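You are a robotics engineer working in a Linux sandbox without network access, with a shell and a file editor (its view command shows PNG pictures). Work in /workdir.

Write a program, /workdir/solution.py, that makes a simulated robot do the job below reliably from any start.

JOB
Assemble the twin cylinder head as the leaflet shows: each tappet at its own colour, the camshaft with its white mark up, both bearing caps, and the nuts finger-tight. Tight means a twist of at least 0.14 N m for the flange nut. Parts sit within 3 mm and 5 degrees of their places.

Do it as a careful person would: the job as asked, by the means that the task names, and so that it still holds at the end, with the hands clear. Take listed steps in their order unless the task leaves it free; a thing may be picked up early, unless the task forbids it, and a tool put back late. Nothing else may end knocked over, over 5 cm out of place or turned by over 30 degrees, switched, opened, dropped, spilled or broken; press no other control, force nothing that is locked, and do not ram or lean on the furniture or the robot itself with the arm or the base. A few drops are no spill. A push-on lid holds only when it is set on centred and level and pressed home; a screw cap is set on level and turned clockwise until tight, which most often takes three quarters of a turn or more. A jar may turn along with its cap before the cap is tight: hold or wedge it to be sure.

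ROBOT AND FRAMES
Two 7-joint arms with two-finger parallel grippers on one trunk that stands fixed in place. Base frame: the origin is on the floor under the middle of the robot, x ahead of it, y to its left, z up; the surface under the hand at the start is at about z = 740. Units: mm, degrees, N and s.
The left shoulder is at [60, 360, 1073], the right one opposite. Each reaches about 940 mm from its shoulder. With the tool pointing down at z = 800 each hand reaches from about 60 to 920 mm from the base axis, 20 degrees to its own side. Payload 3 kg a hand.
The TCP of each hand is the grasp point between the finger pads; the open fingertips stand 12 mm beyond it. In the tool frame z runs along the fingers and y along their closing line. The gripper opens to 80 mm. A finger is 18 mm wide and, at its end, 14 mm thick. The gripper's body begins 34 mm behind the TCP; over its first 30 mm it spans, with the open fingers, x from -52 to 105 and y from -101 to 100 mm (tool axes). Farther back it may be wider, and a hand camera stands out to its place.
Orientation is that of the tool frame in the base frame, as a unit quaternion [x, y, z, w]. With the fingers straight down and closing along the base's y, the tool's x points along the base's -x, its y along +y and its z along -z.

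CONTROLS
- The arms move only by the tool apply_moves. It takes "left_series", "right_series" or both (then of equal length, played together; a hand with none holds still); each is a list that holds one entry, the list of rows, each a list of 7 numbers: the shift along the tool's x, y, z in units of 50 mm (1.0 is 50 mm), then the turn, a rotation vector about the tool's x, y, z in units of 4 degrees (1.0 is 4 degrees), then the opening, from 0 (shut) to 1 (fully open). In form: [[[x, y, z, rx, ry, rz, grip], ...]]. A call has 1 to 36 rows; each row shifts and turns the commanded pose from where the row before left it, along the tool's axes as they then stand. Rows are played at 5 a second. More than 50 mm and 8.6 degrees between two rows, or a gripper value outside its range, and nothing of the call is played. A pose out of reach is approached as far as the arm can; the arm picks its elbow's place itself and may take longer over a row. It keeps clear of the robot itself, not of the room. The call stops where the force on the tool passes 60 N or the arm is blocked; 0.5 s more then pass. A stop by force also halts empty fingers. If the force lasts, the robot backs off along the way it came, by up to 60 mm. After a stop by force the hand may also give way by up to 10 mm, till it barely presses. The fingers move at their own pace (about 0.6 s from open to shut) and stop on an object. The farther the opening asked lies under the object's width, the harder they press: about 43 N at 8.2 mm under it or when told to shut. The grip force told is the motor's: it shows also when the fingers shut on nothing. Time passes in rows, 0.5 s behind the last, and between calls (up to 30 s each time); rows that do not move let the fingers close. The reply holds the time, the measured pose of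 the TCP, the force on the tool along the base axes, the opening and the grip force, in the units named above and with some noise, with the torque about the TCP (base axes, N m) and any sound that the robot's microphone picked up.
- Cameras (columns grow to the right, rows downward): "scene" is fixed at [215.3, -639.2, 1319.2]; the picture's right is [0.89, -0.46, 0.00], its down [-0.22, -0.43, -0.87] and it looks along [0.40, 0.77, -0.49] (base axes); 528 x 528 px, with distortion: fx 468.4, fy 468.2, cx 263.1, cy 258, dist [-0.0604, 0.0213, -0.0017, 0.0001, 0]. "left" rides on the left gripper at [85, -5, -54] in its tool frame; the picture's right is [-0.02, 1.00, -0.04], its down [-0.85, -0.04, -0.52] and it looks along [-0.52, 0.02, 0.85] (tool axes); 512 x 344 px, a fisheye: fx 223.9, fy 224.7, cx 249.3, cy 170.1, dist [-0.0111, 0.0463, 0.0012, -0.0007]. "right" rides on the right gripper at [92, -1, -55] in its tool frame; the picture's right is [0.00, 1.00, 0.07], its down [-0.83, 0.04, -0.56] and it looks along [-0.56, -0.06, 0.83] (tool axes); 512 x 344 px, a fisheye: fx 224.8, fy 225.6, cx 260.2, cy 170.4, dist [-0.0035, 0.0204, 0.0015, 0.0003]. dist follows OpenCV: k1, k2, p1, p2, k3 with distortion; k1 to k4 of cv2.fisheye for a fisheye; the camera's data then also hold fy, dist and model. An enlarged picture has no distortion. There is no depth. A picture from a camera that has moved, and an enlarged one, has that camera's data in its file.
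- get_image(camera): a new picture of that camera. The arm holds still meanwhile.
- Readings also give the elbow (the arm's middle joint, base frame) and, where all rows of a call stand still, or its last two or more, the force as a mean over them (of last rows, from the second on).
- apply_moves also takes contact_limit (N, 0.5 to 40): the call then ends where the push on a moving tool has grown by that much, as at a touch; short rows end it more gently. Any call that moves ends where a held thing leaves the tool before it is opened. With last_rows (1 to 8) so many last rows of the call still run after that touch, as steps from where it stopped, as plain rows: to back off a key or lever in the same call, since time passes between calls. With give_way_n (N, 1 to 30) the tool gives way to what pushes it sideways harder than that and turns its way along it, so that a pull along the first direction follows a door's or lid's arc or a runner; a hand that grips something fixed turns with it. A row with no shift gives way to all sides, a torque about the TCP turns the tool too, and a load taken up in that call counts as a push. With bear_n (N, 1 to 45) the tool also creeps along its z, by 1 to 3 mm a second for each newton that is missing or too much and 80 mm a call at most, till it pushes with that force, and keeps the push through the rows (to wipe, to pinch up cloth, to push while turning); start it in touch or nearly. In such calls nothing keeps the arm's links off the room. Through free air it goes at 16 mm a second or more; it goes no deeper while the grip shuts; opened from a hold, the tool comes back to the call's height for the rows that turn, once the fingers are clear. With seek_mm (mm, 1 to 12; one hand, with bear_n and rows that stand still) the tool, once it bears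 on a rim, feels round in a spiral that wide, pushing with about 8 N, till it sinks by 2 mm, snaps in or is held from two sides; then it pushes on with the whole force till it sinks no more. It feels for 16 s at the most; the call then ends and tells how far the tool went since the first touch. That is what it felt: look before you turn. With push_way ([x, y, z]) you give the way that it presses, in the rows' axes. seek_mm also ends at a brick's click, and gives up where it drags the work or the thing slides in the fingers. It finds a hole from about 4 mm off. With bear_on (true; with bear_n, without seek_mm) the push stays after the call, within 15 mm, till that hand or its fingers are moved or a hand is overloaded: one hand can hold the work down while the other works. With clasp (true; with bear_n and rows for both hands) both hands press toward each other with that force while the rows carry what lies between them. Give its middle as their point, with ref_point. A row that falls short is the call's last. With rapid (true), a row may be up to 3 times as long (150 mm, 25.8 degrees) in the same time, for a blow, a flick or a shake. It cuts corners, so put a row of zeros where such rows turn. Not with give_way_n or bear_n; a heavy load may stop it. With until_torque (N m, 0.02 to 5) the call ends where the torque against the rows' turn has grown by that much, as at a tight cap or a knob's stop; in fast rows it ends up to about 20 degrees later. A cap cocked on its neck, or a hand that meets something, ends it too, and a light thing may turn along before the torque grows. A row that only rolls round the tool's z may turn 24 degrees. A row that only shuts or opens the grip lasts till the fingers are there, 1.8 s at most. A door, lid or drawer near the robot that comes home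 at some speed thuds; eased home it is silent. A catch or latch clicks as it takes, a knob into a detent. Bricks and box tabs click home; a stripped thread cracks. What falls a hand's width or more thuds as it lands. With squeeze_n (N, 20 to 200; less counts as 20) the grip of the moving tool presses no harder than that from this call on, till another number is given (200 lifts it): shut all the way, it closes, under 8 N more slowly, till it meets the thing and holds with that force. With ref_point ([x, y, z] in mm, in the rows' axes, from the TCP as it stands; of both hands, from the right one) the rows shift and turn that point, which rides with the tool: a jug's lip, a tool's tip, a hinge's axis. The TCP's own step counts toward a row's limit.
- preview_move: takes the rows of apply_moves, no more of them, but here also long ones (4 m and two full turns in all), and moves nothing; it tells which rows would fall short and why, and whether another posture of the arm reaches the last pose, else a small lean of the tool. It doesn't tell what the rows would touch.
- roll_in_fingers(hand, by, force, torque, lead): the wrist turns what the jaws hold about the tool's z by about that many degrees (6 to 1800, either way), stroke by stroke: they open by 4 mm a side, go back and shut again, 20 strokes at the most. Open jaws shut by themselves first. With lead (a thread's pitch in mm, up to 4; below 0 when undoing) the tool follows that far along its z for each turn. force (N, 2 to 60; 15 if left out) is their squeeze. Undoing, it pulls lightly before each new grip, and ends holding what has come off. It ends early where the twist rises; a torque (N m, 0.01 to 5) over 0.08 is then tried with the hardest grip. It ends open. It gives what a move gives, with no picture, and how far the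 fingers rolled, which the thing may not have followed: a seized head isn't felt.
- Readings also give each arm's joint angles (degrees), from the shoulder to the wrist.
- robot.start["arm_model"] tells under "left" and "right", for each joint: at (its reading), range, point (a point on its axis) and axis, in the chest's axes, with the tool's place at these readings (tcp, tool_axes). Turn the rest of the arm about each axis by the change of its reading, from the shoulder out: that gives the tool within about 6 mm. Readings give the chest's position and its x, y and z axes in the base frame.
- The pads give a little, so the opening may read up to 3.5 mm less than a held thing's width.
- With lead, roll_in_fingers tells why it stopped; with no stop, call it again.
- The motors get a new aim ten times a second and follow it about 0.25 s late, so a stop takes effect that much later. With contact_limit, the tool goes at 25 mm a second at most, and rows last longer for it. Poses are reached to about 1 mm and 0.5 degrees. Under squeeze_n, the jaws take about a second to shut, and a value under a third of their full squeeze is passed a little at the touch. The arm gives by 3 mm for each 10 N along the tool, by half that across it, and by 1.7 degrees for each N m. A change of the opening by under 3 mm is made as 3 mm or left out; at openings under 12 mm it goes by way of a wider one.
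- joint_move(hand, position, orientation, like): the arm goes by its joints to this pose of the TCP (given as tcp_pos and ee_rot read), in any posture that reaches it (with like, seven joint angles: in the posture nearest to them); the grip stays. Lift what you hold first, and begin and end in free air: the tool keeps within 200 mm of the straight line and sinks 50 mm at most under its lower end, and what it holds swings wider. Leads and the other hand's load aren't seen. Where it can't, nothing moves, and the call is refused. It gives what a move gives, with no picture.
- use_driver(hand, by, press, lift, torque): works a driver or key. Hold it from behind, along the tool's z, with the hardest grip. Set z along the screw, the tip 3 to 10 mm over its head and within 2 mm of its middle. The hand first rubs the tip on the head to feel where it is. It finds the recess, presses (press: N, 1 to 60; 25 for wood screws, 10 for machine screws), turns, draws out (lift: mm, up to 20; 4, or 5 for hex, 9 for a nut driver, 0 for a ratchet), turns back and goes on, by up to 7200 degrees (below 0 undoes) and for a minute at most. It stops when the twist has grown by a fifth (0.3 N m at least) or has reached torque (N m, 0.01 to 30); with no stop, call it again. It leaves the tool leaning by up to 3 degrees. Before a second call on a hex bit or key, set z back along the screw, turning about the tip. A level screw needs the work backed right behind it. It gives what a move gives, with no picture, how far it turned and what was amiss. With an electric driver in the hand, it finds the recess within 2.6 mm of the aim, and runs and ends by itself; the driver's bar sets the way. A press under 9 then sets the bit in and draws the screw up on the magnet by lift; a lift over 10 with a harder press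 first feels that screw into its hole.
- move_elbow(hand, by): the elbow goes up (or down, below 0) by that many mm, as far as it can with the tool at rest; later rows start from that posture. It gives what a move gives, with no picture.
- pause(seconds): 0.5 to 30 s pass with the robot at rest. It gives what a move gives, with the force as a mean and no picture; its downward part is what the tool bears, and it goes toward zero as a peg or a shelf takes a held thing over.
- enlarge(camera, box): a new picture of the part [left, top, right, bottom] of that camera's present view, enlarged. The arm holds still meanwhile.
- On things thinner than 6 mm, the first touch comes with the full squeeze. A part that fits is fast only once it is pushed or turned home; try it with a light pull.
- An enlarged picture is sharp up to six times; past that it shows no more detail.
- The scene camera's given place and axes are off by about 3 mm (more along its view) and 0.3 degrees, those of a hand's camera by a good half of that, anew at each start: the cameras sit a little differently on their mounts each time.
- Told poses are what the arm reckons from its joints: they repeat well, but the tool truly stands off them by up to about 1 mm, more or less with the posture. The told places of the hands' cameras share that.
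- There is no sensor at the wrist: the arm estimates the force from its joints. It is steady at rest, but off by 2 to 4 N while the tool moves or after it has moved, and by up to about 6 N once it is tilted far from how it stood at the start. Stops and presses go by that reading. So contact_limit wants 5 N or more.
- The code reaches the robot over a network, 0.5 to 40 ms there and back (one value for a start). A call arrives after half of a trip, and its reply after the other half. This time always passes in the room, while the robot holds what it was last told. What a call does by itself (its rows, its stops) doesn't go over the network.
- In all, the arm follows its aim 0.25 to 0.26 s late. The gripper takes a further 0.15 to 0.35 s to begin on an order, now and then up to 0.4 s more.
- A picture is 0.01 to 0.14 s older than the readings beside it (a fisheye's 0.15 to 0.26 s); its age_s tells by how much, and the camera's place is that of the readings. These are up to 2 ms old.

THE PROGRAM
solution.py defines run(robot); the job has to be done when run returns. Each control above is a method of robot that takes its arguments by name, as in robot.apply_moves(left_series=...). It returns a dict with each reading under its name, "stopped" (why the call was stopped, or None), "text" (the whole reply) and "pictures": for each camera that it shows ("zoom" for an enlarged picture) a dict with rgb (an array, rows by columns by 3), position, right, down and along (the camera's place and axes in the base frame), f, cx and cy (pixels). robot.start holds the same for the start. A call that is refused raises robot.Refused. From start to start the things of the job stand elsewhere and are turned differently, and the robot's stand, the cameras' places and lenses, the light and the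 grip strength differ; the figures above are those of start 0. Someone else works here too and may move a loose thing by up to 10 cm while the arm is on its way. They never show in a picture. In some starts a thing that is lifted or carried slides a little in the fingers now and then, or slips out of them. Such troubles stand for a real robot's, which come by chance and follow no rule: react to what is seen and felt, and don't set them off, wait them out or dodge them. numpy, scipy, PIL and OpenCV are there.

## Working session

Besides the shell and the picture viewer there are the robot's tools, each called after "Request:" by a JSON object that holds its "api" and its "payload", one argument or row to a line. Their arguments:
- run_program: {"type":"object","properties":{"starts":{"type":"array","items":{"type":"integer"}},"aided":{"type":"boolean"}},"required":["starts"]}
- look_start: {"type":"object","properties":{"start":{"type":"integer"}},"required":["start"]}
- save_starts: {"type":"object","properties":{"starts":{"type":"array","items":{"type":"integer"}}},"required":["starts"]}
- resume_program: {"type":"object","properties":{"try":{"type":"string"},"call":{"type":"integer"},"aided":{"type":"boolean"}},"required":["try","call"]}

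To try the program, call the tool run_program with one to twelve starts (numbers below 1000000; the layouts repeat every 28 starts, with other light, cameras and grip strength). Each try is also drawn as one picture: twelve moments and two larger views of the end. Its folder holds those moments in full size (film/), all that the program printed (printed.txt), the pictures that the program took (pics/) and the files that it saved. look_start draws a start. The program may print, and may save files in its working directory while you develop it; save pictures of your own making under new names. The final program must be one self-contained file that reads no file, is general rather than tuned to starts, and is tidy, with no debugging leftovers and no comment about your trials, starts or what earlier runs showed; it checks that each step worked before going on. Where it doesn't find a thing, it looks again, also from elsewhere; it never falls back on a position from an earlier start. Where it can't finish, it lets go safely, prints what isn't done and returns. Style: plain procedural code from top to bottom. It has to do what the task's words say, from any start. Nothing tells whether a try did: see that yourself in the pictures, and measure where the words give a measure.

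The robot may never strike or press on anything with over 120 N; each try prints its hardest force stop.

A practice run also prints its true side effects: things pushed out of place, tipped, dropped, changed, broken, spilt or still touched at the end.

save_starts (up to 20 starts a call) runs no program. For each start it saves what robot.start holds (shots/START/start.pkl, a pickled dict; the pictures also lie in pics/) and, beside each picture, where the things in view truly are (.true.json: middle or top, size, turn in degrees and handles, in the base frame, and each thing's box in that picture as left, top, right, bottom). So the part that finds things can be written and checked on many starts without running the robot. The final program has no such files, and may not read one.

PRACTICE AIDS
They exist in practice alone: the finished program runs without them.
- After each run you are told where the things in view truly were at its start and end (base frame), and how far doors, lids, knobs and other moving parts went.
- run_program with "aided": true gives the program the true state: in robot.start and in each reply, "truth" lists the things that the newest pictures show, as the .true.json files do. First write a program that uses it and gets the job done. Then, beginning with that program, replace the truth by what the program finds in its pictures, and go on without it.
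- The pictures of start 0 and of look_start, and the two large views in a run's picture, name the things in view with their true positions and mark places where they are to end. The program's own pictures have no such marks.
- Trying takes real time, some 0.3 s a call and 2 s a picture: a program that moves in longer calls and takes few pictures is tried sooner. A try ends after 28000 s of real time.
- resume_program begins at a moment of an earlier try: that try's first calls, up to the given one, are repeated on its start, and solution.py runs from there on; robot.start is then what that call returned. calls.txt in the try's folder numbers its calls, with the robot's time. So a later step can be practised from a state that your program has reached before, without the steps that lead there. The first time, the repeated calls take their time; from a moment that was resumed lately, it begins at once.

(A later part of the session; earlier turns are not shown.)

```bash
cd /workdir && cat src/c_vision.py src/d_finding.py
```

```text
# ---------------------------------------------------------------- pictures and edges


def make_view(picture):
    view = {key: picture[key] for key in ("rgb", "f", "cx", "cy")}
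    view["fy"] = picture.get("fy", picture["f"])
    view["fisheye"] = picture["dist"] if picture.get("model") == "fisheye" else None
    view["pose"] = np.eye(4)
    view["pose"][:3] = np.transpose([picture[key] for key in ("right", "down", "along", "position")])
    rgb = np.asarray(picture["rgb"], np.float32)
    view["log"] = np.log(rgb + 0.25 * float(np.median(rgb)) + 6)
    view["screens"] = []
    return view


def project(view, points):
    p = (np.asarray(points, float) - view["pose"][:3, 3]) @ view["pose"][:3, :3]
    if view["fisheye"] is None:
        factor = 1 / np.maximum(p[..., 2], 1.0)
    else:
        radius = np.hypot(p[..., 0], p[..., 1]) + 1e-9
        theta = np.arctan2(radius, p[..., 2])
        factor = theta * np.polyval(np.r_[view["fisheye"][::-1], 1], np.minimum(theta, 1.6) ** 2) / radius
    return np.stack([view["cx"] + view["f"] * factor * p[..., 0],
                     view["cy"] + view["fy"] * factor * p[..., 1]], -1)


def on_level(view, pixels, z):
    """Where the rays through pixels of an enlarged picture meet a level plane."""
    flat = (np.asarray(pixels, float) - (view["cx"], view["cy"])) / (view["f"], view["fy"])
    rays = np.concatenate([flat, np.ones_like(flat[..., :1])], -1) @ view["pose"][:3, :3].T
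    eye = view["pose"][:3, 3]
    return eye + rays * (z - eye[2]) / np.minimum(rays[..., 2:], -1e-3)


def in_picture(view, points, border=2):
    pixels = project(view, points)
    size = np.array(view["rgb"].shape[1::-1])
    return ((pixels >= border) & (pixels <= size - 1 - border)).all(-1)


def sample(view, points, image=None):
    """The picture's log colours at points of the room."""
    pixels = project(view, points).astype(np.float32)
    grid = pixels.reshape(pixels.shape[0], -1, 2)
    values = cv2.remap(view["log"] if image is None else image, grid, None, cv2.INTER_LINEAR,
                       borderMode=cv2.BORDER_REPLICATE)
    return values.reshape(pixels.shape[:-1] + (-1,))


def pixel_size(view, point):
    """How many mm a pixel spans at this point."""
    across = unit(np.cross(point - view["pose"][:3, 3], view["pose"][:3, 1]))
    return 1 / np.linalg.norm(project(view, point + across) - project(view, point))


def hidden(model, points, eye, margin=0.0):
    """Which points the model hides from the eye, all in the model's frame."""
    result = np.zeros(len(points), bool)
    rays = unit(eye - points)
    for solid in model["solids"]:
        normals, offsets = solid["planes"][:, :3], solid["planes"][:, 3]
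        rate = rays @ normals.T + 1e-9
        cross = -(points @ normals.T + offsets - margin) / rate
        enter = np.where(rate < 0, cross, 0).max(1)
        leave = np.where(rate > 0, cross, 1e9).min(1)
        result |= (np.maximum(enter, 0) < leave) & (enter < np.linalg.norm(eye - points, axis=1))
    return result


def in_sight(view, points):
    """Which points are in the picture and not behind the fingers or a known thing."""
    seen = in_picture(view, points)
    for model, pose in view["screens"]:
        back = inverse(pose)
        seen[seen] = ~hidden(model, apply(back, points[seen]), apply(back, view["pose"][:3, 3]))
    return seen


def visible_edges(model, pose, view, screened=True):
    """Points on the edges that the view shows, their tangents, normals and polarity."""
    eye = view["pose"][:3, 3]
    local_eye = apply(inverse(pose), eye)
    rows = model["edges"]
    sight = unit(local_eye - rows[:, :3])
    first, second = (np.sum(rows[:, k:k + 3] * sight, 1) for k in (6, 9))
    outline = (first > 0) != (second > 0)
    rows = rows[outline | ((rows[:, 15] > 0) & (np.minimum(first, second) > 0.12))]
    lifted = rows[:, :3] + unit(rows[:, 6:9] + rows[:, 9:12]) * (0.15 + rows[:, 16:17])
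    keep = ~hidden(model, lifted, local_eye)
    if screened:
        keep[keep] = in_sight(view, apply(pose, lifted[keep]))
    rows = rows[keep]
    points, tangents = apply(pose, rows[:, :3]), unit(rows[:, 3:6] @ pose[:3, :3].T)
    sight = unit(eye - points)
    normals = np.cross(tangents, sight)
    keep = np.linalg.norm(normals, axis=1) > 0.3
    normals = unit(normals)
    polarity = -np.sign(np.sum(rows[:, 12:15] @ pose[:3, :3].T * normals, 1).round(2))
    return points[keep], np.cross(sight, normals)[keep], normals[keep], polarity[keep]


def edge_peaks(model, pose, view, reach):
    """For each model edge point, the picture's edges across it: offsets and strengths."""
    points, tangents, normals, polarity = visible_edges(model, pose, view)
    if len(points) < 3:
        return None
    pixel = pixel_size(view, points.mean(0))
    step = max(0.8 * pixel, reach / 24)
    half = int(np.ceil(reach / step)) + 3
    across = np.arange(-half, half + 1) * step
    along = np.arange(-2, 3) * step
    patch = sample(view, points[:, None, None] + across[:, None, None] * normals[:, None, None]
                   + along[:, None] * tangents[:, None, None])
    rise = ndimage.gaussian_filter1d(patch.mean(2), 1.2, 1, order=1, mode="nearest")
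    slope = np.tensordot(patch, np.arange(-2, 3) / 10, (2, 0))
    askew = np.mean(ndimage.gaussian_filter1d(slope, 1.2, 1) ** 2, 2)
    size = np.sqrt(np.mean(rise ** 2, 2))
    strength = size ** 2 / (size ** 2 + 5 * askew + 0.018 ** 2) * (1 - 0.25 * np.exp(-size / 0.08))
    strength *= rise.mean(2) * polarity[:, None] >= 0
    before, here, after = size[:, :-2], size[:, 1:-1], size[:, 2:]
    strength = strength[:, 1:-1] * ((here > before) & (here >= after))
    offset = across[1:-1] + step * np.clip(
        0.5 * (after - before) / np.maximum(2 * here - before - after, 1e-6), -1, 1)
    best = np.argsort(-strength, 1)[:, :5]
    return (points, normals, np.take_along_axis(offset, best, 1), np.take_along_axis(strength, best, 1),
            np.full(len(points), max(0.2, 0.7 * pixel)))


def fit(model, pose, views, slack, reaches=(3, 1.5), axes=np.eye(3), pivot=None):
    """Move the model onto the views' edges; gives the pose and how well it lies, 0 to 1.

    slack tells how far the pose may be off: three shifts and three turns along the
    given axes, and the relative scale.
    """
    slack = np.r_[slack[:3], np.radians(slack[3:6]), slack[6] if len(slack) > 6 else 0]
    total, score = np.zeros(7), 0.0
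    for reach in reaches:
        found = [peaks for peaks in (edge_peaks(model, pose, view, reach) for view in views) if peaks]
        if not found:
            return pose, 0.0
        points, normals, offsets, strengths, floor = (np.concatenate(column) for column in zip(*found))
        centre = pose[:3, 3] if pivot is None else pivot
        arm = points - centre
        jacobian = np.c_[normals @ axes, np.cross(arm, normals) @ axes, np.sum(arm * normals, 1)] * slack
        change, index = np.zeros(7), np.arange(len(points))
        for width in reach * np.array([0.7, 0.5, 0.35, 0.25, 0.17, 0.12]):
            width = np.maximum(width, floor)
            miss = offsets - (jacobian @ change)[:, None]
            likely = strengths * np.exp(-0.5 * (miss / width[:, None]) ** 2)
            best = likely.argmax(1)
            weighted = jacobian.T * (0.2 * likely[index, best] / width ** 2)
            change = np.linalg.solve(weighted @ jacobian + np.eye(7), weighted @ offsets[index, best] - total)
        miss = offsets - (jacobian @ change)[:, None]
        likely = strengths * np.exp(-0.5 * (miss / (1.5 * floor[:, None])) ** 2)
        score = likely.max(1).sum() / (len(points) + 5)
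        total += change
        change = change * slack
        motion = np.eye(4)
        motion[:3, :3] = Rotation.from_rotvec(axes @ change[3:6]).as_matrix() * (1 + change[6])
        motion[:3, 3] = centre + axes @ change[:3] - motion[:3, :3] @ centre
        pose = motion @ pose
    return pose, score


def scan(model, poses, view, cell, radius, ignored=None):
    """Slide the model from each pose over a level, in steps of a cell; gives (match, pose), best first."""
    if not poses:
        return []
    factor = min(1.0, pixel_size(view, poses[0][:3, 3]) / cell)
    image = cv2.resize(view["log"], None, fx=factor, fy=factor, interpolation=cv2.INTER_AREA)
    rise = (ndimage.gaussian_filter(image, (0.8, 0.8, 0), (0, 1, 0))
            + 1j * ndimage.gaussian_filter(image, (0.8, 0.8, 0), (1, 0, 0)))
    field = np.mean(rise ** 2, 2) / (np.mean(abs(rise) ** 2, 2) + 0.04 ** 2)
    if ignored is not None:
        field *= 1 - cv2.resize(ignored.astype(np.float32), field.shape[::-1], interpolation=cv2.INTER_AREA)
    reach = int(np.ceil(radius / cell))
    field = np.pad(np.dstack([field.real, field.imag]), ((reach + 1,) * 2, (reach + 1,) * 2, (0, 0)))
    results = []
    for pose in poses:
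        points, tangents, _, _ = visible_edges(model, pose, view, screened=False)
        seen = in_picture(view, points)
        if seen.sum() < 10:
            continue
        pixels = project(view, points[seen])
        runs = unit(project(view, points[seen] + tangents[seen]) - pixels) @ [1, 1j]
        cells = np.round((pixels + 0.5) * factor - 0.5).astype(int)
        low, size = cells.min(0), np.ptp(cells, axis=0) + 1
        template = np.zeros((size[1], size[0], 2), np.float32)
        np.add.at(template, tuple((cells - low).T[::-1]), -np.c_[(runs ** 2).real, (runs ** 2).imag])
        window = field[low[1] + 1:, low[0] + 1:][:size[1] + 2 * reach, :size[0] + 2 * reach]
        _, match, _, at = cv2.minMaxLoc(cv2.matchTemplate(window.astype(np.float32), template, cv2.TM_CCORR))
        middle = points[seen].mean(0)
        moved = on_level(view, project(view, middle) + (np.array(at) - reach) / factor, middle[2])
        results.append((match / (seen.sum() + 0.3 * (~seen).sum() + 5), shifted(pose, moved - middle)))
    return sorted(results, key=lambda result: -result[0])


# ---------------------------------------------------------------- finding things in pictures

HUES = {"red": 0, "yellow": 50, "green": 135, "blue": 220}


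def colour_match(rgb, colour):
    """How well pixels show one of the four marking colours, from 0 to 1."""
    pixels = np.asarray(rgb, np.float32)
    hue, saturation, value = cv2.cvtColor(pixels.reshape(-1, 1, 3), cv2.COLOR_RGB2HSV)[:, 0].T
    width = 22 if colour in ("red", "yellow") else 40
    match = (np.exp(-(wrap(hue - HUES[colour]) / width) ** 4) * np.clip((saturation - 0.15) / 0.25, 0, 1)
             * np.clip(value * saturation / 20, 0, 1))
    return match.reshape(pixels.shape[:-1])


def colour_at(view, points):
    """The marking colour that shows best at these points, and how well."""
    rgb = sample(view, points, view["rgb"])
    matches = [colour_match(rgb, colour).mean() for colour in COLOURS]
    return COLOURS[np.argmax(matches)], max(matches)


def patch_points(x):
    return block(x + np.arange(-6, 7, 3), (-59, -57), (RIM_Z,))


def head_guesses(view, table):
    """Poses of the head that would explain a row of the four colours, the likeliest first."""
    maps = {colour: cv2.GaussianBlur(colour_match(view["rgb"], colour), (0, 0), 2.5) for colour in COLOURS}
    spots = []
    for colour in ("green", "blue"):
        _, _, stats, centres = cv2.connectedComponentsWithStats((maps[colour] > 0.2).astype(np.uint8))
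        spots.append(on_level(view, centres[(stats[:, 4] > 25) & (stats[:, 4] < 3000)], table + RIM_Z))
    patches = np.array([(x, -61, RIM_Z - 4) for x in BORE_X])
    guesses = []
    for green, blue in itertools.product(*spots):
        for order in itertools.permutations(COLOURS):
            along = (blue - green) / (BORE_X[order.index("blue")] - BORE_X[order.index("green")])
            scale = np.linalg.norm(along)
            if not 0.8 < scale < 1.2:
                continue
            pose = frame(yaw=np.degrees(np.arctan2(along[1], along[0]))) @ np.diag([scale] * 3 + [1])
            pose[:3, 3] = green - apply(pose, patches[order.index("green")])
            match = min(sample(view, apply(pose, [patch]), maps[colour]).item()
                        for patch, colour in zip(patches, order))
            if match > 0.15:
                guesses.append((match, pose))
    return [pose for _, pose in sorted(guesses, key=lambda guess: -guess[0])[:8]]


def find_head(model, view, table):
    """The head's pose, scale included, in one view, and how well it fits."""
    poses = [pose @ frame((0, -61, 0), yaw) @ np.diag([scale, scale, scale, 1]) @ frame((0, 61, 0))
             for pose in head_guesses(view, table) for yaw in (-4, 0, 4) for scale in (0.96, 1.04)]
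    fits = [fit(model, pose, [view], (5, 5, 0, 0, 0, 4, 0.05), (10, 6, 4, 3))
            for _, pose in scan(model, poses, view, 3, 15)[:3]]
    return max(fits, key=lambda result: result[1], default=(None, 0.0))


def resting(model, pose, level):
    """The pose lowered or raised until the model touches the level."""
    return shifted(pose, UP * (level - apply(pose, model["corners"])[:, 2].min()))


def ways_to_lie(kind):
    """For each face that a small part can lie on, its turns about the vertical."""
    faces = {"tappet": [(0, 15), (90, 360), (180, 15)],
             "nut": [(0, 60), (100.4, 360), (180, 60)],
             "cap": [(0, 180), (90, 180), (180, 180), (270, 180)]}[kind]
    spin = frame(yaw=30 if kind == "nut" else 0)
    return [[frame(yaw=yaw, pitch=pitch) @ spin for yaw in np.arange(0, span, 6 if kind == "cap" else 15)]
            for pitch, span in faces]


def silhouette(view, things, grow=0):
    """The pixels that these models cover."""
    mask = np.zeros(view["rgb"].shape[:2], np.uint8)
    for model, pose in things:
        for solid in model["solids"]:
            pixels = np.clip(project(view, apply(pose, solid["corners"])), -2e4, 2e4)
            cv2.fillConvexPoly(mask, cv2.convexHull(pixels.round().astype(np.int32)), 1)
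    return cv2.dilate(mask, disc(grow)) > 0


def disc(radius):
    return cv2.getStructuringElement(cv2.MORPH_ELLIPSE, (2 * round(radius) + 1,) * 2)


def tappet_colour(model, pose, view):
    """The colour on whichever end of a tappet faces the camera, and whether that is its top."""
    facing = unit(view["pose"][:3, 3] - pose[:3, 3]) @ pose[:3, 2]
    points = apply(pose, lathe([(radius, np.sign(facing) * model["corners"][:, 2].max()) for radius in (5, 10)]))
    points = points[in_sight(view, points)]
    if abs(facing) < 0.2 or len(points) < 8:
        return None, None
    colour, match = colour_at(view, points)
    return (colour if match > 0.6 else None), facing > 0


def looks_right(kind, model, pose, view):
    """Whether the colours agree: a brass nut, a grey cap, a tappet coloured on its top alone."""
    if kind == "tappet":
        colour, top = tappet_colour(model, pose, view)
        return top is None or top == (colour is not None)
    rgb = view["rgb"][silhouette(view, [(model, pose)]) & ~silhouette(view, view["screens"])]
    if len(rgb) < 20:
        return False
    brass = np.mean(colour_match(rgb, "yellow") * (rgb.min(1) < 0.55 * rgb.max(1)))
    return brass > 0.25 if kind == "nut" else brass < 0.6


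def weight_of_match(model, pose, view, score):
    """The length of the edges that a fit explains beyond chance, in mm."""
    points = visible_edges(model, pose, view)[0]
    cells = project(view, points) * pixel_size(view, pose[:3, 3]) // 3
    return 3 * len(np.unique(cells, axis=0)) * (score - 0.2)


def identify(models, view, spot, radius):
    """The small part that lies on the level of a spot and near it: its kind and pose, or None."""
    matches = []
    for kind, model in models.items():
        for turns in ways_to_lie(kind):
            poses = [resting(model, shifted(turn, spot), spot[2]) for turn in turns]
            for _, pose in scan(model, poses, view, 1.2 if kind == "cap" else 0.8, radius)[:2]:
                pose, score = fit(model, pose, [view], (2, 2, 1, 1, 1, 6), (2.5, 1.5, 1))
                if score > 0.3 and looks_right(kind, model, pose, view):
                    matches.append((weight_of_match(model, pose, view, score), kind, pose))
    return max(matches, key=lambda match: match[0])[1:] if matches else None


def find_long_thing(model, view, spot, radius):
    """The pose of the camshaft or its rest, lying level near a spot, and how well it fits."""
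    poses = [frame(spot, yaw) for yaw in range(0, 360, 3)]
    fits = [fit(model, pose, [view], (5, 5, 1, 0, 0, 3), (6, 3, 2))
            for _, pose in scan(model, poses, view, 2, radius, silhouette(view, view["screens"], 2))[:8]]
    return max(fits, key=lambda result: result[1], default=(None, 0.0))


def mark_contrast(model, pose, view):
    """How much lighter the camshaft's mark is than the rim of its disc beside it."""
    scale = model["corners"][:, 0].min() / -140
    points = np.array([apply(pose @ frame(roll=roll), scale * block((-137, -135, -133), (-1.5, 1.5), (21.5,)))
                       for roll in (-20, 0, 20)])
    facing = angle_between(view["pose"][:3, 3] - points[1, 0], pose[:3, 2]) < 68
    if not facing or not in_sight(view, points[1]).all():
        return 0.0
    light = sample(view, points).mean((1, 2))
    return np.clip(light[1] - max(light[0], light[2]), -0.2, 0.8) - 0.3


def fit_camshaft(model, pose, views):
    """The camshaft's full pose from a rough one that may be rolled or the wrong way round."""
    results = []
    for turn in (np.eye(4), frame((-28, 0, 0), 180), frame(yaw=180)):
        poses = [pose @ turn @ frame(yaw=yaw, pitch=pitch, roll=roll)
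                 for yaw in (-1.5, 1.5) for pitch in (-5, 0, 5) for roll in range(0, 360, 20)]
        for _, start in scan(model, poses, views[0], 1.5, 25)[:5]:
            found, score = fit(model, start, views, (3, 3, 6, 12, 4, 2), (5, 3, 2, 1.5), start[:3, :3])
            results.append((score + 0.15 * mark_contrast(model, found, views[0]), found, score))
    return max(results, key=lambda result: result[0], default=(0, pose, 0.0))[1:]


# ---------------------------------------------------------------- the table top

CELL = 5
GRID = lattice((100, 1300), (-1100, 1100), (0, 0), CELL)[:, :, 0]


def on_grid(view, mask, table):
    """A picture's mask carried over to the cells of the table."""
    cells = GRID + table * UP
    return in_picture(view, cells) & (sample(view, cells, mask.astype(np.float32))[..., 0] > 0.5)


def bare_pixels(view, known):
    """The pixels that show nothing but table top, grown from points known to do so."""
    pixels = project(view, known[in_picture(view, known)]).round().astype(int)
    covered = silhouette(view, view["screens"], 1)
    seeds = tuple(pixels[~covered[pixels[:, 1], pixels[:, 0]]].T[::-1])
    if len(seeds[0]) < 20:
        return np.zeros_like(covered)
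    tint = unit(cv2.GaussianBlur(view["rgb"].astype(np.float32), (0, 0), 1.2) + 4)
    table = unit(np.median(tint[seeds], 0))
    alike = np.linalg.norm(tint - table, axis=2) < max(0.06, 0.45 * np.linalg.norm(table - 3 ** -0.5))
    rough = np.linalg.norm([ndimage.gaussian_filter(view["log"], (1.2, 1.2, 0), order)
                            for order in ((1, 0, 0), (0, 1, 0))], axis=(0, 3))
    labels, _ = ndimage.label(ndimage.binary_opening(alike & ~covered & (rough < 0.06)))
    counts = np.bincount(labels[seeds], minlength=labels.max() + 1)
    return (labels > 0) & (counts[labels] > 10)


def odd_pixels(view, bare):
    """How much each pixel on the table differs from its top, where no known thing accounts for it."""
    top = np.zeros(bare.shape, np.uint8)
    if bare.any():
        cv2.fillConvexPoly(top, cv2.convexHull(cv2.findNonZero(bare.astype(np.uint8))), 1)
    weight = cv2.GaussianBlur(bare.astype(np.float32), (0, 0), 12)[..., None]
    ground = cv2.GaussianBlur(view["log"] * bare[..., None], (0, 0), 12) / (weight + 1e-6)
    odd = np.minimum(np.linalg.norm(view["log"] - ground, axis=2), 0.8)
    return cv2.GaussianBlur(odd * ((top > 0) & ~bare & ~silhouette(view, view["screens"], 3)), (0, 0), 3.5)


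def large_spots(view, odd, level):
    _, _, stats, centres = cv2.connectedComponentsWithStats((odd > 0.25).astype(np.uint8))
    order = 1 + np.argsort(-stats[1:, 4])
    return on_level(view, centres[order[stats[order, 4] > 1800]], level)


def small_spots(view, odd, level):
    rows, columns = np.nonzero((odd > 0.25) & (odd == ndimage.maximum_filter(odd, 15)))
    order = np.argsort(-odd[rows, columns])
    return on_level(view, np.c_[columns, rows][order], level + 10) - 10 * UP


def find_leaflet(head, light, bare):
    """The middle of the leaflet's foot: a long border between table and white behind the head."""
    contrast = np.where(bare, -1.0, light)
    points = lattice((-550, 550), (50, 500), (0, 0), CELL)
    best, leaflet = 0.35, None
    for yaw in range(-40, 41, 2):
        pose = head @ frame(yaw=yaw)
        cells = (apply(pose, points) - GRID[0, 0])[..., :2] / CELL
        values = ndimage.map_coordinates(contrast, np.moveaxis(cells[:, :, 0], 2, 0), order=1)
        strips = ndimage.uniform_filter(values, (85, 5), mode="constant")
        match = ndimage.uniform_filter1d(strips[:, 5:] - 0.5 * np.maximum(strips[:, :-5], 0), 9, 0)
        match *= strips[:, :-5] < 0.3 * strips[:, 5:]
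        i, j = np.unravel_index(match.argmax(), match.shape)
        if match[i, j] > best:
            best, leaflet = match[i, j], pose @ frame(points[i, j + 2, 0])
    return leaflet
```

```bash
cd /workdir && cat src/e_motion.py src/f_survey.py src/z_run.py
```

```text
# ---------------------------------------------------------------- the arms and their cameras


def read_tool(reading, hand):
    pose = frame(reading[hand + "_tcp_pos"])
    pose[:3, :3] = Rotation.from_quat(reading[hand + "_ee_rot"]).as_matrix()
    return pose


def new_arm(robot, hand):
    """An arm's state: aim is the pose it was last told, tool the one it reached."""
    start, joints = robot.start, robot.start["arm_model"][hand]
    tool, lens = read_tool(start, hand), make_view(start["pictures"][hand])
    shoulder = start["chest position"] + np.array(joints["point"][0]) @ np.array(start["chest axes"])
    return SimpleNamespace(
        robot=robot, hand=hand, shoulder=shoulder, twist=np.mean(joints["range"][6]), aim=tool, tool=tool,
        opening=80.0, gap=80.0, lens=lens, told_mount=inverse(tool) @ lens["pose"],
        mount=inverse(tool) @ lens["pose"], part=None, held=None,
        parking=tool_frame(shoulder + (270, 160 * np.sign(shoulder[1]), 50)))


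def note(arm, reply, resync=False):
    arm.tool, arm.gap = read_tool(reply, arm.hand), reply[arm.hand + "_finger_gap"]
    arrived = not reply["stopped"] and distance(arm.tool, arm.aim) < 4 and turn_between(arm.tool, arm.aim) < 1.5
    if resync or not arrived:
        arm.aim = arm.tool
    return arrived


def rows_through(arm, poses):
    rows = []
    for before, after in zip([arm.aim] + poses, poses):
        step = inverse(before) @ after
        turn = Rotation.from_matrix(step[:3, :3]).as_rotvec(degrees=True)
        rows.append(np.r_[step[:3, 3] / 50, turn / 4, arm.opening / 80].tolist())
    return {arm.hand + "_series": [rows]}


def play(arm, poses, **options):
    """Move through the poses, one a row; tells whether the hand got to the last."""
    for first in range(0, len(poses), 36):
        batch = poses[first:first + 36]
        reply = arm.robot.apply_moves(**rows_through(arm, batch), **options)
        arm.aim = batch[-1]
        if not note(arm, reply):
            return False
    return True


def eased(length, turn, step):
    """Fractions of a move, one a row, so that it starts and ends gently."""
    count = max(1, int(np.ceil(1.5 * max(length / step, turn / 8))))
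    share = np.arange(1, count + 1) / count
    return share ** 2 * (3 - 2 * share)


def line(start, goal, step):
    return [blend(start, goal, part) for part in eased(distance(start, goal), turn_between(start, goal), step)]


def move(arm, goal, step=20, **options):
    return play(arm, line(arm.aim, goal, step) + [goal], **options)


def set_fingers(arm, opening):
    arm.opening = float(np.clip(opening, 0, 80))
    play(arm, [arm.aim] * 3)


def to_polar(arm, pose):
    """Azimuth, radius and height about the shoulder, and the tool's twist, pitch and roll."""
    x, y, _ = pose[:3, 3] - arm.shoulder
    azimuth = np.degrees(np.arctan2(y, x))
    yaw = np.degrees(np.arctan2(-pose[0, 1], pose[1, 1]))
    return np.array([azimuth, np.hypot(x, y), pose[2, 3], arm.twist + wrap(yaw - azimuth - arm.twist),
                     *lean_for(pose[2, :3])])


def from_polar(arm, polar):
    azimuth, radius, z, twist, pitch, roll = polar
    return tool_frame(apply(frame(arm.shoulder * (1, 1, 0), azimuth), (radius, 0, z)), azimuth + twist, pitch, roll)


def lean_for(direction):
    """The pitch and roll at which this direction of the tool points up."""
    x, y, z = direction
    return np.degrees([np.arctan2(x, -z), np.arcsin(np.clip(y, -1, 1))])


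def strain(arm, pose):
    """0 where the arm stands at ease, 1 and more where it cannot reach."""
    wrist = pose[:3, 3] - 207 * pose[:3, 2] - arm.shoulder
    outward = unit(wrist * (1, 1, 0))
    twist = np.degrees(np.arctan2(-pose[0, 1], pose[1, 1]) - np.arctan2(wrist[1], wrist[0]))
    wrist -= 88 * unit(outward - pose[:3, 2] * (outward @ pose[:3, 2]))
    nearest = np.linalg.norm(np.r_[wrist[:2], max(wrist[2], 0)])
    return max(0.0, (np.linalg.norm(wrist) - 630) / 75, (290 - nearest) / 60, (abs(wrap(twist - arm.twist)) - 110) / 42)


def sweep(arm, start, goal, step):
    """A way round the shoulder that keeps the wrist within its range."""
    first, last = to_polar(arm, start), to_polar(arm, goal)
    change = last - first
    length = np.linalg.norm([np.radians(change[0]) * max(first[1], last[1]), change[1], change[2]])
    turn = np.linalg.norm([abs(change[0] + change[3]) + 0.5 * abs(change[4]), change[4], change[5]])
    return [from_polar(arm, first + change * part) for part in eased(length, turn, step)]


def can_follow(arm, stations):
    """Ask the robot whether the hand can go to each of these poses in turn, from above."""
    poses = []
    for start, goal in zip([arm.aim] + stations, stations):
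        level = max(start[2, 3], goal[2, 3], min(start[2, 3], goal[2, 3]) + 60)
        way = sweep(arm, at_height(start, level), at_height(goal, level), 45)
        poses += [at_height(start, level)] + way[:-1][len(way) // 8::len(way) // 8 + 1] + [way[-1], goal]
    try:
        reply = arm.robot.preview_move(**rows_through(arm, poses))
    except arm.robot.Refused:
        return False
    return not any("fall short" in key for key in reply)


def at_height(pose, z):
    return shifted(pose, (z - pose[2, 3]) * UP)


def known_things(world, without=None):
    held = [arm.part for arm in world.arms] + [without]
    return world.fixtures + [(part.model, part.pose) for part in world.parts
                             if not any(part is other for other in held)]


def clearance(points, things, limit=25):
    """The least room between the points and the things, up to a limit."""
    for model, pose in things:
        local = apply(inverse(pose), points)
        local = local[within(local, model["corners"], limit)]
        for solid in model["solids"] if len(local) else ():
            near = local[within(local, solid["corners"], max(limit, 0))]
            if len(near):
                limit = min(limit, (near @ solid["planes"][:, :3].T + solid["planes"][:, 3]).max(1).min())
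    return limit


def within(points, corners, margin):
    return ((points > corners.min(0) - margin) & (points < corners.max(0) + margin)).all(1)


def body_of(arm, opening):
    return hand_points(arm.mount[:3, 3], opening)


def travel(world, arm, goal):
    """Go up, over everything and down to the goal; the other hand makes way first."""
    for other in world.arms:
        if other is not arm and goal is not arm.parking and distance(other.aim, other.parking) > 30:
            travel(world, other, other.parking)
    things = known_things(world)
    body = body_of(arm, max(arm.gap, arm.opening))
    if arm.part:
        body = np.vstack([body, apply(arm.held, arm.part.model["edges"][:, :3])])
    start = arm.aim
    for level in max(start[2, 3], goal[2, 3]) + np.arange(0, 360, 30):
        across = sweep(arm, at_height(start, level), at_height(goal, level), 45)
        if all(clearance(apply(pose, body), things) > 18 for pose in across):
            break
    down = line(at_height(goal, level), goal, 35)
    free = list(itertools.takewhile(lambda pose: clearance(apply(pose, body), things) > 10, down))
    way = line(start, at_height(start, level), 30) + across + free
    return play(arm, way + way[-1:]) and (len(free) == len(down) or move(arm, goal, 8, contact_limit=12))


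def picture(world, arm, point, radius, without=None):
    """An enlarged view of the room round a point; what else is known may hide things in it."""
    ball = point + radius * unit(shell((-1, 1), (-1, 1), (-1, 1), 0.5))
    pixels = project(dict(arm.lens, pose=arm.tool @ arm.mount), ball)
    middle, (height, _, _) = arm.lens["cx"], arm.lens["rgb"].shape
    low = np.clip(pixels.min(0), (middle - 210, 0), (middle + 190, height - 20))
    high = np.clip(pixels.max(0), low + 20, (middle + 210, height))
    reply = arm.robot.enlarge(camera=arm.hand, box=[int(value) for value in (*low, *high)])
    view = make_view(reply["pictures"]["zoom"])
    view["tool"] = view["pose"] @ inverse(arm.told_mount)
    view["pose"] = view["tool"] @ arm.mount
    view["fingers"] = [(finger_model(arm.gap), view["tool"])]
    view["screens"] = view["fingers"] + known_things(world, without)
    return view


def calibrate_camera(world, arm):
    """Find where the camera truly sits from how it sees the open fingers."""
    for opening in (80, 60, 40):
        set_fingers(arm, opening)
        view = dict(picture(world, arm, arm.tool[:3, 3], opening / 2 + 16), pose=arm.mount, screens=[])
        error, score = fit(finger_model(arm.gap), np.eye(4), [view], (3, 3, 3, 0.05, 0.05, 0.05),
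                           (5, 3, 1.5, 0.8), pivot=arm.mount[:3, 3])
        if score > 0.7:
            arm.mount = inverse(error) @ arm.mount
            return


def go_and_see(world, eye, target, arms=None):
    """Bring a camera as near to the eye point as an arm allows, facing the target; gives that arm."""
    options = []
    for arm, back, yaw, pitch in itertools.product(arms or world.arms, (0, -60, 60, -120, 120, 200, 300, 400),
                                                   range(-180, 180, 20), (0, 12, 24)):
        place = eye - back * unit((eye - arm.shoulder) * (1, 1, 0))
        pose = tool_frame(place, yaw, pitch) @ frame(-arm.mount[:3, 3])
        askew = angle_between(target - place, pose[:3, :3] @ (-0.36, 0, 0.93))
        effort = strain(arm, pose)
        if effort < 0.9:
            switch = distance(arm.aim, arm.parking) < 30
            cost = abs(back) / 20 + (askew / 12) ** 2 + 2 * effort + turn_between(arm.aim, pose) / 50 + switch
            options.append((cost, arm, pose))
    things = known_things(world)
    options = ((arm, pose) for _, arm, pose in sorted(options, key=lambda option: option[0])
               if clearance(apply(pose, body_of(arm, 80)), things) > 20)
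    for arm, pose in itertools.islice(options, 0, 40, 4):
        arm.opening = 80.0
        if can_follow(arm, [pose]) and travel(world, arm, pose):
            return arm
    raise RuntimeError("no hand gets to where it could see the work")


# ---------------------------------------------------------------- getting to know the work place

EYE_HEIGHT = 420
NEEDED = {"tappet": 4, "camshaft": 1, "cap": 2, "nut": 4}


def over_head(world, x, y, z=0):
    return apply(world.head, (x, y, z))


def spot_head(world, model):
    """Look over the table from one place after another until the head shows."""
    for x, y in itertools.product((490, 620, 380), (130, -130, 400, -400)):
        target = np.array([x + 70, y, world.table])
        arm = go_and_see(world, np.array([x, y, world.table + EYE_HEIGHT]), target)
        view = picture(world, arm, target, 250)
        pose, score = find_head(model, view, world.table)
        if score > 0.35:
            return pose, view
    raise RuntimeError("the cylinder head is nowhere to be seen")


def measure_head(world):
    """Find the head's pose, the scale of the set, the colours' order and the leaflet."""
    model = head_model()
    pose, first = spot_head(world, model)
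    arm = min(world.arms, key=lambda arm: np.linalg.norm(arm.shoulder - pose[:3, 3]))
    close, wide = [], []
    for x, y in ((-150, -60), (150, -60), (0, 40)):
        middle = apply(pose, (0, 0, RIM_Z))
        go_and_see(world, apply(pose, (x, y, 0)) + EYE_HEIGHT * UP, apply(pose, (x / 2, 70, 0)), [arm])
        close.append(dict(picture(world, arm, middle, 150), arm=arm))
        wide.append(picture(world, arm, apply(pose, (x / 2, 70, 0)), 290))
        starts = [magnified(pose, factor, first["pose"][:3, 3]) for factor in np.arange(0.94, 1.07, 0.02)]
        pose, _ = max((fit(model, start, [first] + close, (5, 5, 10, 0, 0, 2, 0.04), (8, 5, 3))
                       for start in starts), key=lambda result: result[1])
    pose, score = fit(model, pose, close, (3, 3, 5, 0, 0, 1, 0.02), (3, 1.5, 1.5))
    world.colours = [max((colour_at(view, apply(pose, patch_points(x))) for view in close),
                         key=lambda result: result[1])[0] for x in BORE_X]
    if score < 0.3 or set(world.colours) != set(COLOURS):
        raise RuntimeError("the cylinder head does not look as expected")
    world.scale, world.table, world.bare_head = pose[2, 2], pose[2, 3], close
    world.head = magnified(pose, 1 / world.scale, pose[:3, 3])
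    world.models = {name: scaled(make(), world.scale) for name, make in (
        ("head", head_model), ("rest", rest_model), ("tappet", tappet_model), ("camshaft", camshaft_model),
        ("cap", cap_model), ("nut", nut_model))}
    world.fixtures.append((world.models["head"], world.head))
    light = np.zeros(GRID.shape[:2], bool)
    for view in wide:
        view["screens"] = view["fingers"] + world.fixtures
        bare = map_table(world, view)
        palest = view["log"].min(2)
        if bare.any():
            white = (palest > np.median(palest[bare]) + 0.5) & ~silhouette(view, view["screens"], 4)
            light |= on_grid(view, white, world.table)
    leaflet = find_leaflet(world.head, light, world.bare)
    if leaflet is not None:
        world.fixtures.append((leaflet_model(), leaflet))


def map_table(world, view):
    """Add the bare table that a view shows to the map; gives its pixels."""
    round_head = apply(world.head, lattice((-250, 250), (-140, 80), (0, 0), 10).reshape(-1, 3))
    bare = bare_pixels(view, np.vstack([round_head, GRID[world.bare] + world.table * UP]))
    world.bare |= on_grid(view, bare, world.table)
    return bare


def add_part(world, kind, pose, view):
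    model = world.models[kind]
    colour = tappet_colour(model, pose, view)[0] if kind == "tappet" else None
    world.parts.append(SimpleNamespace(kind=kind, model=model, pose=pose, colour=colour, seated=False))


def forget(world, part):
    world.parts = [other for other in world.parts if other is not part]
    world.last_seen = part.pose[:3, 3]


def missing(world):
    return [kind for kind, count in NEEDED.items() if sum(part.kind == kind for part in world.parts) < count]


def find_camshaft(world, arm, view, bare):
    model = world.models["camshaft"]
    for spot in large_spots(view, odd_pixels(view, bare), world.table + 28)[:3]:
        pose, _ = find_long_thing(model, view, spot, 70)
        if pose is not None:
            close = picture(world, arm, apply(pose, (-14, 0, 0)), 160)
            pose, score = fit_camshaft(model, pose, [close])
            if score > 0.33:
                add_part(world, "camshaft", pose, close)
                return


def find_rest(world, arm, view, bare):
    spots = [part.pose[:3, 3] for part in world.parts if part.kind == "camshaft"]
    for spot in spots + list(large_spots(view, odd_pixels(view, bare), world.table)[:2]):
        spot = np.r_[spot[:2], world.table]
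        if in_picture(view, spot, 40):
            pose, score = find_long_thing(world.models["rest"], picture(world, arm, spot, 170), spot, 100)
            if score > 0.48:
                world.rest = pose
                world.fixtures.append((world.models["rest"], pose))
                return


def look_over_table(world, arm, target, radius):
    """From where the hand stands, map the table round a target and name what lies there."""
    view = picture(world, arm, target, radius)
    bare = map_table(world, view)
    if "camshaft" in missing(world):
        find_camshaft(world, arm, view, bare)
    if world.rest is None and "camshaft" not in missing(world):
        view["screens"] = view["fingers"] + known_things(world)
        find_rest(world, arm, view, bare)
    models = {kind: world.models[kind] for kind in ("tappet", "cap", "nut")}
    tried = []
    while set(missing(world)) & set(models) and len(tried) < 18:
        view["screens"] = view["fingers"] + known_things(world)
        spots = [spot for spot in small_spots(view, odd_pixels(view, bare), world.table)
                 if np.linalg.norm(spot - target) < radius and all(np.linalg.norm(spot - old) > 22 for old in tried)]
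        if not spots:
            return
        tried.append(spots[0])
        close = picture(world, arm, spots[0] + 10 * UP, 75)
        found = identify(models, close, spots[0], 30)
        if found and found[0] in missing(world) and has_room(world, models[found[0]], found[1]):
            add_part(world, *found, close)


def has_room(world, model, pose):
    """Whether a part could lie here without being inside a known thing."""
    return clearance(apply(pose, 0.6 * model["corners"]), known_things(world)) > 0


def survey(world):
    """Look for every part that is not accounted for, first where one was last seen."""
    stations = [over_head(world, x, y) for x, y in ((0, -130), (-270, -70), (270, -70), (200, 90), (-200, 90),
                                                    (0, 110), (430, -20), (-430, -20), (150, -220), (-150, -220))]
    if world.last_seen is not None:
        stations.append(np.r_[world.last_seen[:2], world.table])
        stations.sort(key=lambda station: np.linalg.norm(station - world.last_seen))
    for station in stations:
        if not missing(world):
            return
        arm = go_and_see(world, station + EYE_HEIGHT * UP, station)
        look_over_table(world, arm, station, 240)


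def run(robot):
    arms = [new_arm(robot, hand) for hand in ("left", "right")]
    world = SimpleNamespace(arms=arms, table=740.0, fixtures=[], parts=[], rest=None, last_seen=None,
                            bare=np.zeros(GRID.shape[:2], bool))
    for arm in arms:
        calibrate_camera(world, arm)
    measure_head(world)
    survey(world)
```

```bash
cd /workdir && cat w/debug.py w/ed.py w/build.sh w/dev.py w/mont.py
```

```text
# ================================================================ development wrappers
import time as _time, pickle as _pickle, os as _os, traceback as _tb
from PIL import Image as _Image
np.set_printoptions(precision=2, suppress=True, linewidth=200)
_D = dict(n=0, calls=0, t=0, truth=[], world=None, depth=0, pics=0, t0=_time.time(), reply={}, events=[])
def _log(*a):
    with open('debug.txt', 'a') as f: print('%4d %5.0f' % (_D['calls'], _D['t']), '  ' * _D['depth'], *a, file=f)
def _fmt(x):
    if isinstance(x, np.ndarray) and x.shape == (4, 4):
        return 'P(%s y%.1f t%.1f)' % (x[:3, 3].round(1), np.degrees(np.arctan2(-x[0,1],x[1,1])), angle_between(x[:3, 2], UP))
    if isinstance(x, np.ndarray): return str(x.round(2)) if x.size < 8 else 'arr'
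    if isinstance(x, SimpleNamespace):
        if hasattr(x, 'arms'): _D['world'] = x; return ''
        if hasattr(x, 'hand'): return x.hand
        return '{' + ' '.join(_fmt(v) for k, v in vars(x).items() if k not in ('model','views')) + '}'
    if isinstance(x, dict): return ''
    if isinstance(x, (list, tuple)): return '(' + ','.join(_fmt(v) for v in x[:4]) + ')'
    if isinstance(x, (float, np.floating)): return '%.2f' % x
    return str(x)
def _trace(name, pre=True):
    if name not in globals(): return
    f = globals()[name]
    def g(*a, **k):
        s = name + ' ' + ' '.join(_fmt(v) for v in a) + ''.join(' %s=%s' % (n, _fmt(v)) for n, v in k.items()); t = _time.process_time()
        if pre: _log(s)
        _D['depth'] += 1
        try: r = f(*a, **k)
        finally: _D['depth'] -= 1
        _log(('<' + name) if pre else s, '->', _fmt(r), '[%.1fs]' % (_time.process_time() - t) if _time.process_time() - t > 1 else '')
        if name in _EVENT and not r: _D['events'].append('%s@%d' % (name, _D['calls']))
        return r
    globals()[name] = g
_EVENT = ('pick', 'insert', 'set_down', 'is_seated', 'tighten', 'travel', 'line_up', 'lower_in')
for _n in ('measure_head survey go_and_see install pick insert set_down tighten line_up lower_in is_seated plan_grasp search_head press_home').split(): _trace(_n)
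for _n in ('find_head find_leaflet identify fit_camshaft find_long_thing can_follow travel look_again measure_held locate_head forget seat_error').split(): _trace(_n, False)
_fit = fit; _picture = picture; _last = []
def picture(*a, **k):
    _flush()
    v = _picture(*a, **k); v['id'] = _D['calls']; v['best'] = {}; _last.append(v)
    if _D.get('keep'): _pickle.dump({k: x for k, x in v.items() if k in ('f','fy','cx','cy','pose','tool','fisheye')} | dict(truth=_D['truth'], gap=a[1].gap), open('v%04d.pkl' % v['id'], 'wb'))
    return v
def fit(model, pose, views, *a, **k):
    r = _fit(model, pose, views, *a, **k)
    for v in views:
        key = len(model['edges'])
        if 'best' in v and r[1] >= v['best'].get(key, (0, 0, 0.2))[2]: v['best'][key] = (model, r[0], r[1], v['pose'], list(v['screens']))
    return r
def _flush(keep=3):
    while len(_last) > keep:
        v = _last.pop(0); im = np.ascontiguousarray(v['rgb']).copy()
        for j, (m, T, s, P, sc) in enumerate(v['best'].values()):
            w = dict(v, pose=P, screens=sc); c = [(0, 255, 0), (255, 0, 255), (0, 255, 255)][j % 3]
            for u in project(w, visible_edges(m, T, w)[0]): cv2.circle(im, (int(u[0] * 8), int(u[1] * 8)), 7, c, -1, cv2.LINE_AA, 3)
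            cv2.putText(im, '%.2f' % s, (70 + 60 * j, 18), 0, .6, c, 2)
        cv2.putText(im, '%d' % v['id'], (2, 18), 0, .6, (255, 255, 0), 2)
        _Image.fromarray(im).save('o%04d.jpg' % v['id'], quality=80)
class _Robot:
    def __init__(self, r): self._r = r
    def __getattr__(self, n):
        x = getattr(self._r, n)
        if n in ('start', 'Refused'): return x
        def g(**k):
            if n == 'apply_moves' and '_hook' in globals(): _hook(self._r, k)
            r = x(**k); _D['calls'] += 1; _D['t'] = r.get('time_s', _D['t']); _D['truth'] = r.get('truth', _D['truth'])
            h = k.get('hand') or ('left' if 'left_series' in k else 'right')
            if n == 'preview_move':
                if any('fall short' in q for q in r): _log('  preview:', r['text'][:230].replace('\n', ' '))
            elif n != 'enlarge' and (r['stopped'] or n != 'apply_moves' or len(k) > 1):
                _log('  *', n, {a: b for a, b in k.items() if 'series' not in a}, r[h + '_tcp_pos'], 'F', r[h + '_contact_force'], 'gap', r[h + '_finger_gap'], r['text'].split('chest axes')[-1].split('\n')[1:])
            elif 'heard' in r['text']: _log('  * heard', r['text'].split('heard')[1][:60])
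            return r
        return g
_run = run
def run(robot):
    try: _run(_Robot(robot))
    finally:
        _flush(0); w = _D['world']
        if w is not None and hasattr(w, 'head'):
            _log('head', _fmt(w.head), w.scale, [_fmt(p) for _, p in w.fixtures[1:]])
            for p in w.parts: _log(_fmt(p), (apply(inverse(w.head), p.pose[:3, 3]) / w.scale).round(1))
            _Image.fromarray((w.bare[::-1, ::-1] * 255).astype(np.uint8)).save('bare.png')
            for a in w.arms: a.robot = None; a.lens = {k: v for k, v in a.lens.items() if k != 'log'}
            w.bare_head = [{k: x for k, x in v.items() if k not in ('log', 'best')} for v in w.bare_head]
            _pickle.dump(w, open('world.pkl', 'wb'))
        print('real %.0f cpu %.0f' % (_time.time() - _D['t0'], _time.process_time()), *_D['events'])
import glob
def rep(a,b,n=1):
    hit=[f for f in sorted(glob.glob('/workdir/src/*.py')) if a in open(f).read()]
    assert len(hit)==1,(hit,a)
    s=open(hit[0]).read();assert n==0 or s.count(a)==n,(s.count(a),a)
    open(hit[0],'w').write(s.replace(a,b))
def fun(name,text):
    import re
    hit=[f for f in sorted(glob.glob('/workdir/src/*.py')) if f'\ndef {name}(' in open(f).read()]
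    assert len(hit)==1,(hit,name)
    s=open(hit[0]).read();a=s.index(f'\ndef {name}(')+1;b=s.find('\n\n\n',a);b=len(s) if b<0 else b+3
    open(hit[0],'w').write(s[:a]+(text.strip('\n')+'\n\n\n' if text.strip() else '')+s[b:])
#!/bin/bash
cd /workdir; cat src/*.py > solution.py; for f in "$@"; do cat w/$f.py >> solution.py; done; python3 -c "import solution"
import json,glob,numpy as np,cv2,sys
sys.path.insert(0,'/workdir/w')
from PIL import Image
from base import proj,Rot
np.set_printoptions(precision=2,suppress=True,linewidth=170)
def load(f):
    f=f.replace('.png','')
    p=json.load(open(f+'.json'))
    for k in('position','right','down','along','dist'):
        if k in p:p[k]=np.array(p[k],float)
    p['rgb']=np.array(Image.open(f+'.png').convert('RGB'));p['file']=f
    return p
def loads(pat): return [load(f) for f in sorted(glob.glob(pat))]
def ray(p,uv):
    uv=np.asarray(uv,float)
    x=(uv[...,0]-p['cx'])/p['f'];y=(uv[...,1]-p['cy'])/p.get('fy',p['f'])
    d=x[...,None]*p['right']+y[...,None]*p['down']+p['along']
    return d/np.linalg.norm(d,axis=-1,keepdims=True)
def tri(obs):
    A=np.zeros((3,3));b=np.zeros(3)
    for p,uv in obs:
        d=ray(p,uv);M=np.eye(3)-np.outer(d,d);A+=M;b+=M@p['position']
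    X=np.linalg.solve(A,b)
    return X,np.array([np.linalg.norm(proj(p,X)-uv) for p,uv in obs])
def rect(p,o,ex,ey,xr,yr,res):
    xs=np.arange(xr[0],xr[1],res);ys=np.arange(yr[0],yr[1],res)
    X=np.asarray(o)+xs[None,:,None]*np.asarray(ex)+ys[:,None,None]*np.asarray(ey)
    uv=proj(p,X).astype(np.float32)
    return cv2.remap(p['rgb'],uv[...,0],uv[...,1],cv2.INTER_CUBIC)
def grid(im,xr,yr,res,st=10):
    im=im.copy();o=im.copy()
    for x in np.arange(np.ceil(xr[0]/st)*st,xr[1],st):
        u=int(round((x-xr[0])/res));cv2.line(o,(u,0),(u,im.shape[0]),(0,255,255),1);cv2.putText(im,'%d'%x,(u+1,10),0,.35,(255,255,0));cv2.putText(o,'%d'%x,(u+1,10),0,.35,(255,255,0))
    for y in np.arange(np.ceil(yr[0]/st)*st,yr[1],st):
        v=int(round((y-yr[0])/res));cv2.line(o,(0,v),(im.shape[1],v),(0,255,255),1);cv2.putText(im,'%d'%y,(0,v-1),0,.35,(255,255,0));cv2.putText(o,'%d'%y,(0,v-1),0,.35,(255,255,0))
    return cv2.addWeighted(im,.75,o,.25,0)
def tile(ims,cols,out,scale=1):
    ims=[np.dstack([i]*3) if i.ndim==2 else i for i in ims]
    if scale!=1: ims=[cv2.resize(i,None,fx=scale,fy=scale,interpolation=cv2.INTER_AREA if scale<1 else cv2.INTER_CUBIC) for i in ims]
    h=max(i.shape[0] for i in ims);w=max(i.shape[1] for i in ims)
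    M=np.zeros((h*((len(ims)+cols-1)//cols),w*cols,3),np.uint8)
    for k,i in enumerate(ims): M[k//cols*h:k//cols*h+i.shape[0],k%cols*w:k%cols*w+i.shape[1]]=i
    Image.fromarray(M).save(out)
def logged(run,pat=''):
    L=json.load(open(run+'/log.json'));F=sorted(f for f in glob.glob(run+'/pics/*.png') if '/000_' not in f)
    out=[]
    for l,f in zip(L,F):
        if l['tag'].startswith(pat) if not pat.endswith('$') else l['tag']==pat[:-1]:
            p=load(f);p.update(l);out.append(p)
    assert len(L)==len(F),(len(L),len(F))
    return out
def src(*names):
    g={}
    for f in sorted(glob.glob('/workdir/src/*.py')):
        exec(compile(open(f).read(),f,'exec'),g)
    return g
def draw(G,view,items,scale=1):
    im=cv2.resize(np.clip(view['rgb']*(100/max(30,np.median(view['rgb'].max(2))))if np.median(view['rgb'].max(2))<100 else view['rgb'],0,255).astype(np.uint8),None,fx=scale,fy=scale,interpolation=cv2.INTER_CUBIC if scale>=1 else cv2.INTER_AREA)
    for m,T in items:
        P,_,_,pol=G['visible_edges'](m,T,view)
        for (u,v),s in zip((G['project'](view,P)+.5)*scale-.5,pol):
            cv2.circle(im,(int(u*8),int(v*8)),8,(255,0,255) if s else (0,255,0),-1,cv2.LINE_AA,3)
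    return im
def tool(p):
    T=np.eye(4);T[:3,:3]=Rot.from_quat(p['q']).as_matrix();T[:3,3]=p['p'];return T
def views(G,s,pat,run='011'):
    import pickle
    CAL=pickle.load(open('/workdir/w/cal.pkl','rb'));out=[]
    for p in logged(f'/workdir/runs/{run}_start{s}',pat):
        v=G['make_view'](p);M,T=CAL[s,p['h']]
        W=v['pose']@np.linalg.inv(M);v['pose']=W@np.linalg.inv(T)@M
        v['screens']=[(G['finger_model'](p['gap']),W)];v['tool']=W
        v.update({k:p[k] for k in('tag','truth','h','X','gap')});out.append(v)
    return out
def truth0(s):
    T={}
    for l in json.load(open(f'/workdir/runs/011_start{s}/log.json')):
        if l['tag']=='survey':
            for t in l['truth']:T[t['name'],round(t['centre'][0]/3),round(t['centre'][1]/3)]=t
    return list(T.values())
import sys
from PIL import Image
def mont(files,out,cols,scale=1.0):
    ims=[Image.open(f).convert('RGB') for f in files]
    w=int(max(i.width for i in ims)*scale);h=int(max(i.height for i in ims)*scale)
    rows=(len(ims)+cols-1)//cols
    M=Image.new('RGB',(w*cols,h*rows))
    for k,i in enumerate(ims):
        M.paste(i.resize((int(i.width*scale),int(i.height*scale)),Image.LANCZOS),((k%cols)*w,(k//cols)*h))
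    M.save(out)
if __name__=='__main__':
    mont(sys.argv[4:],sys.argv[1],int(sys.argv[2]),float(sys.argv[3]))
```

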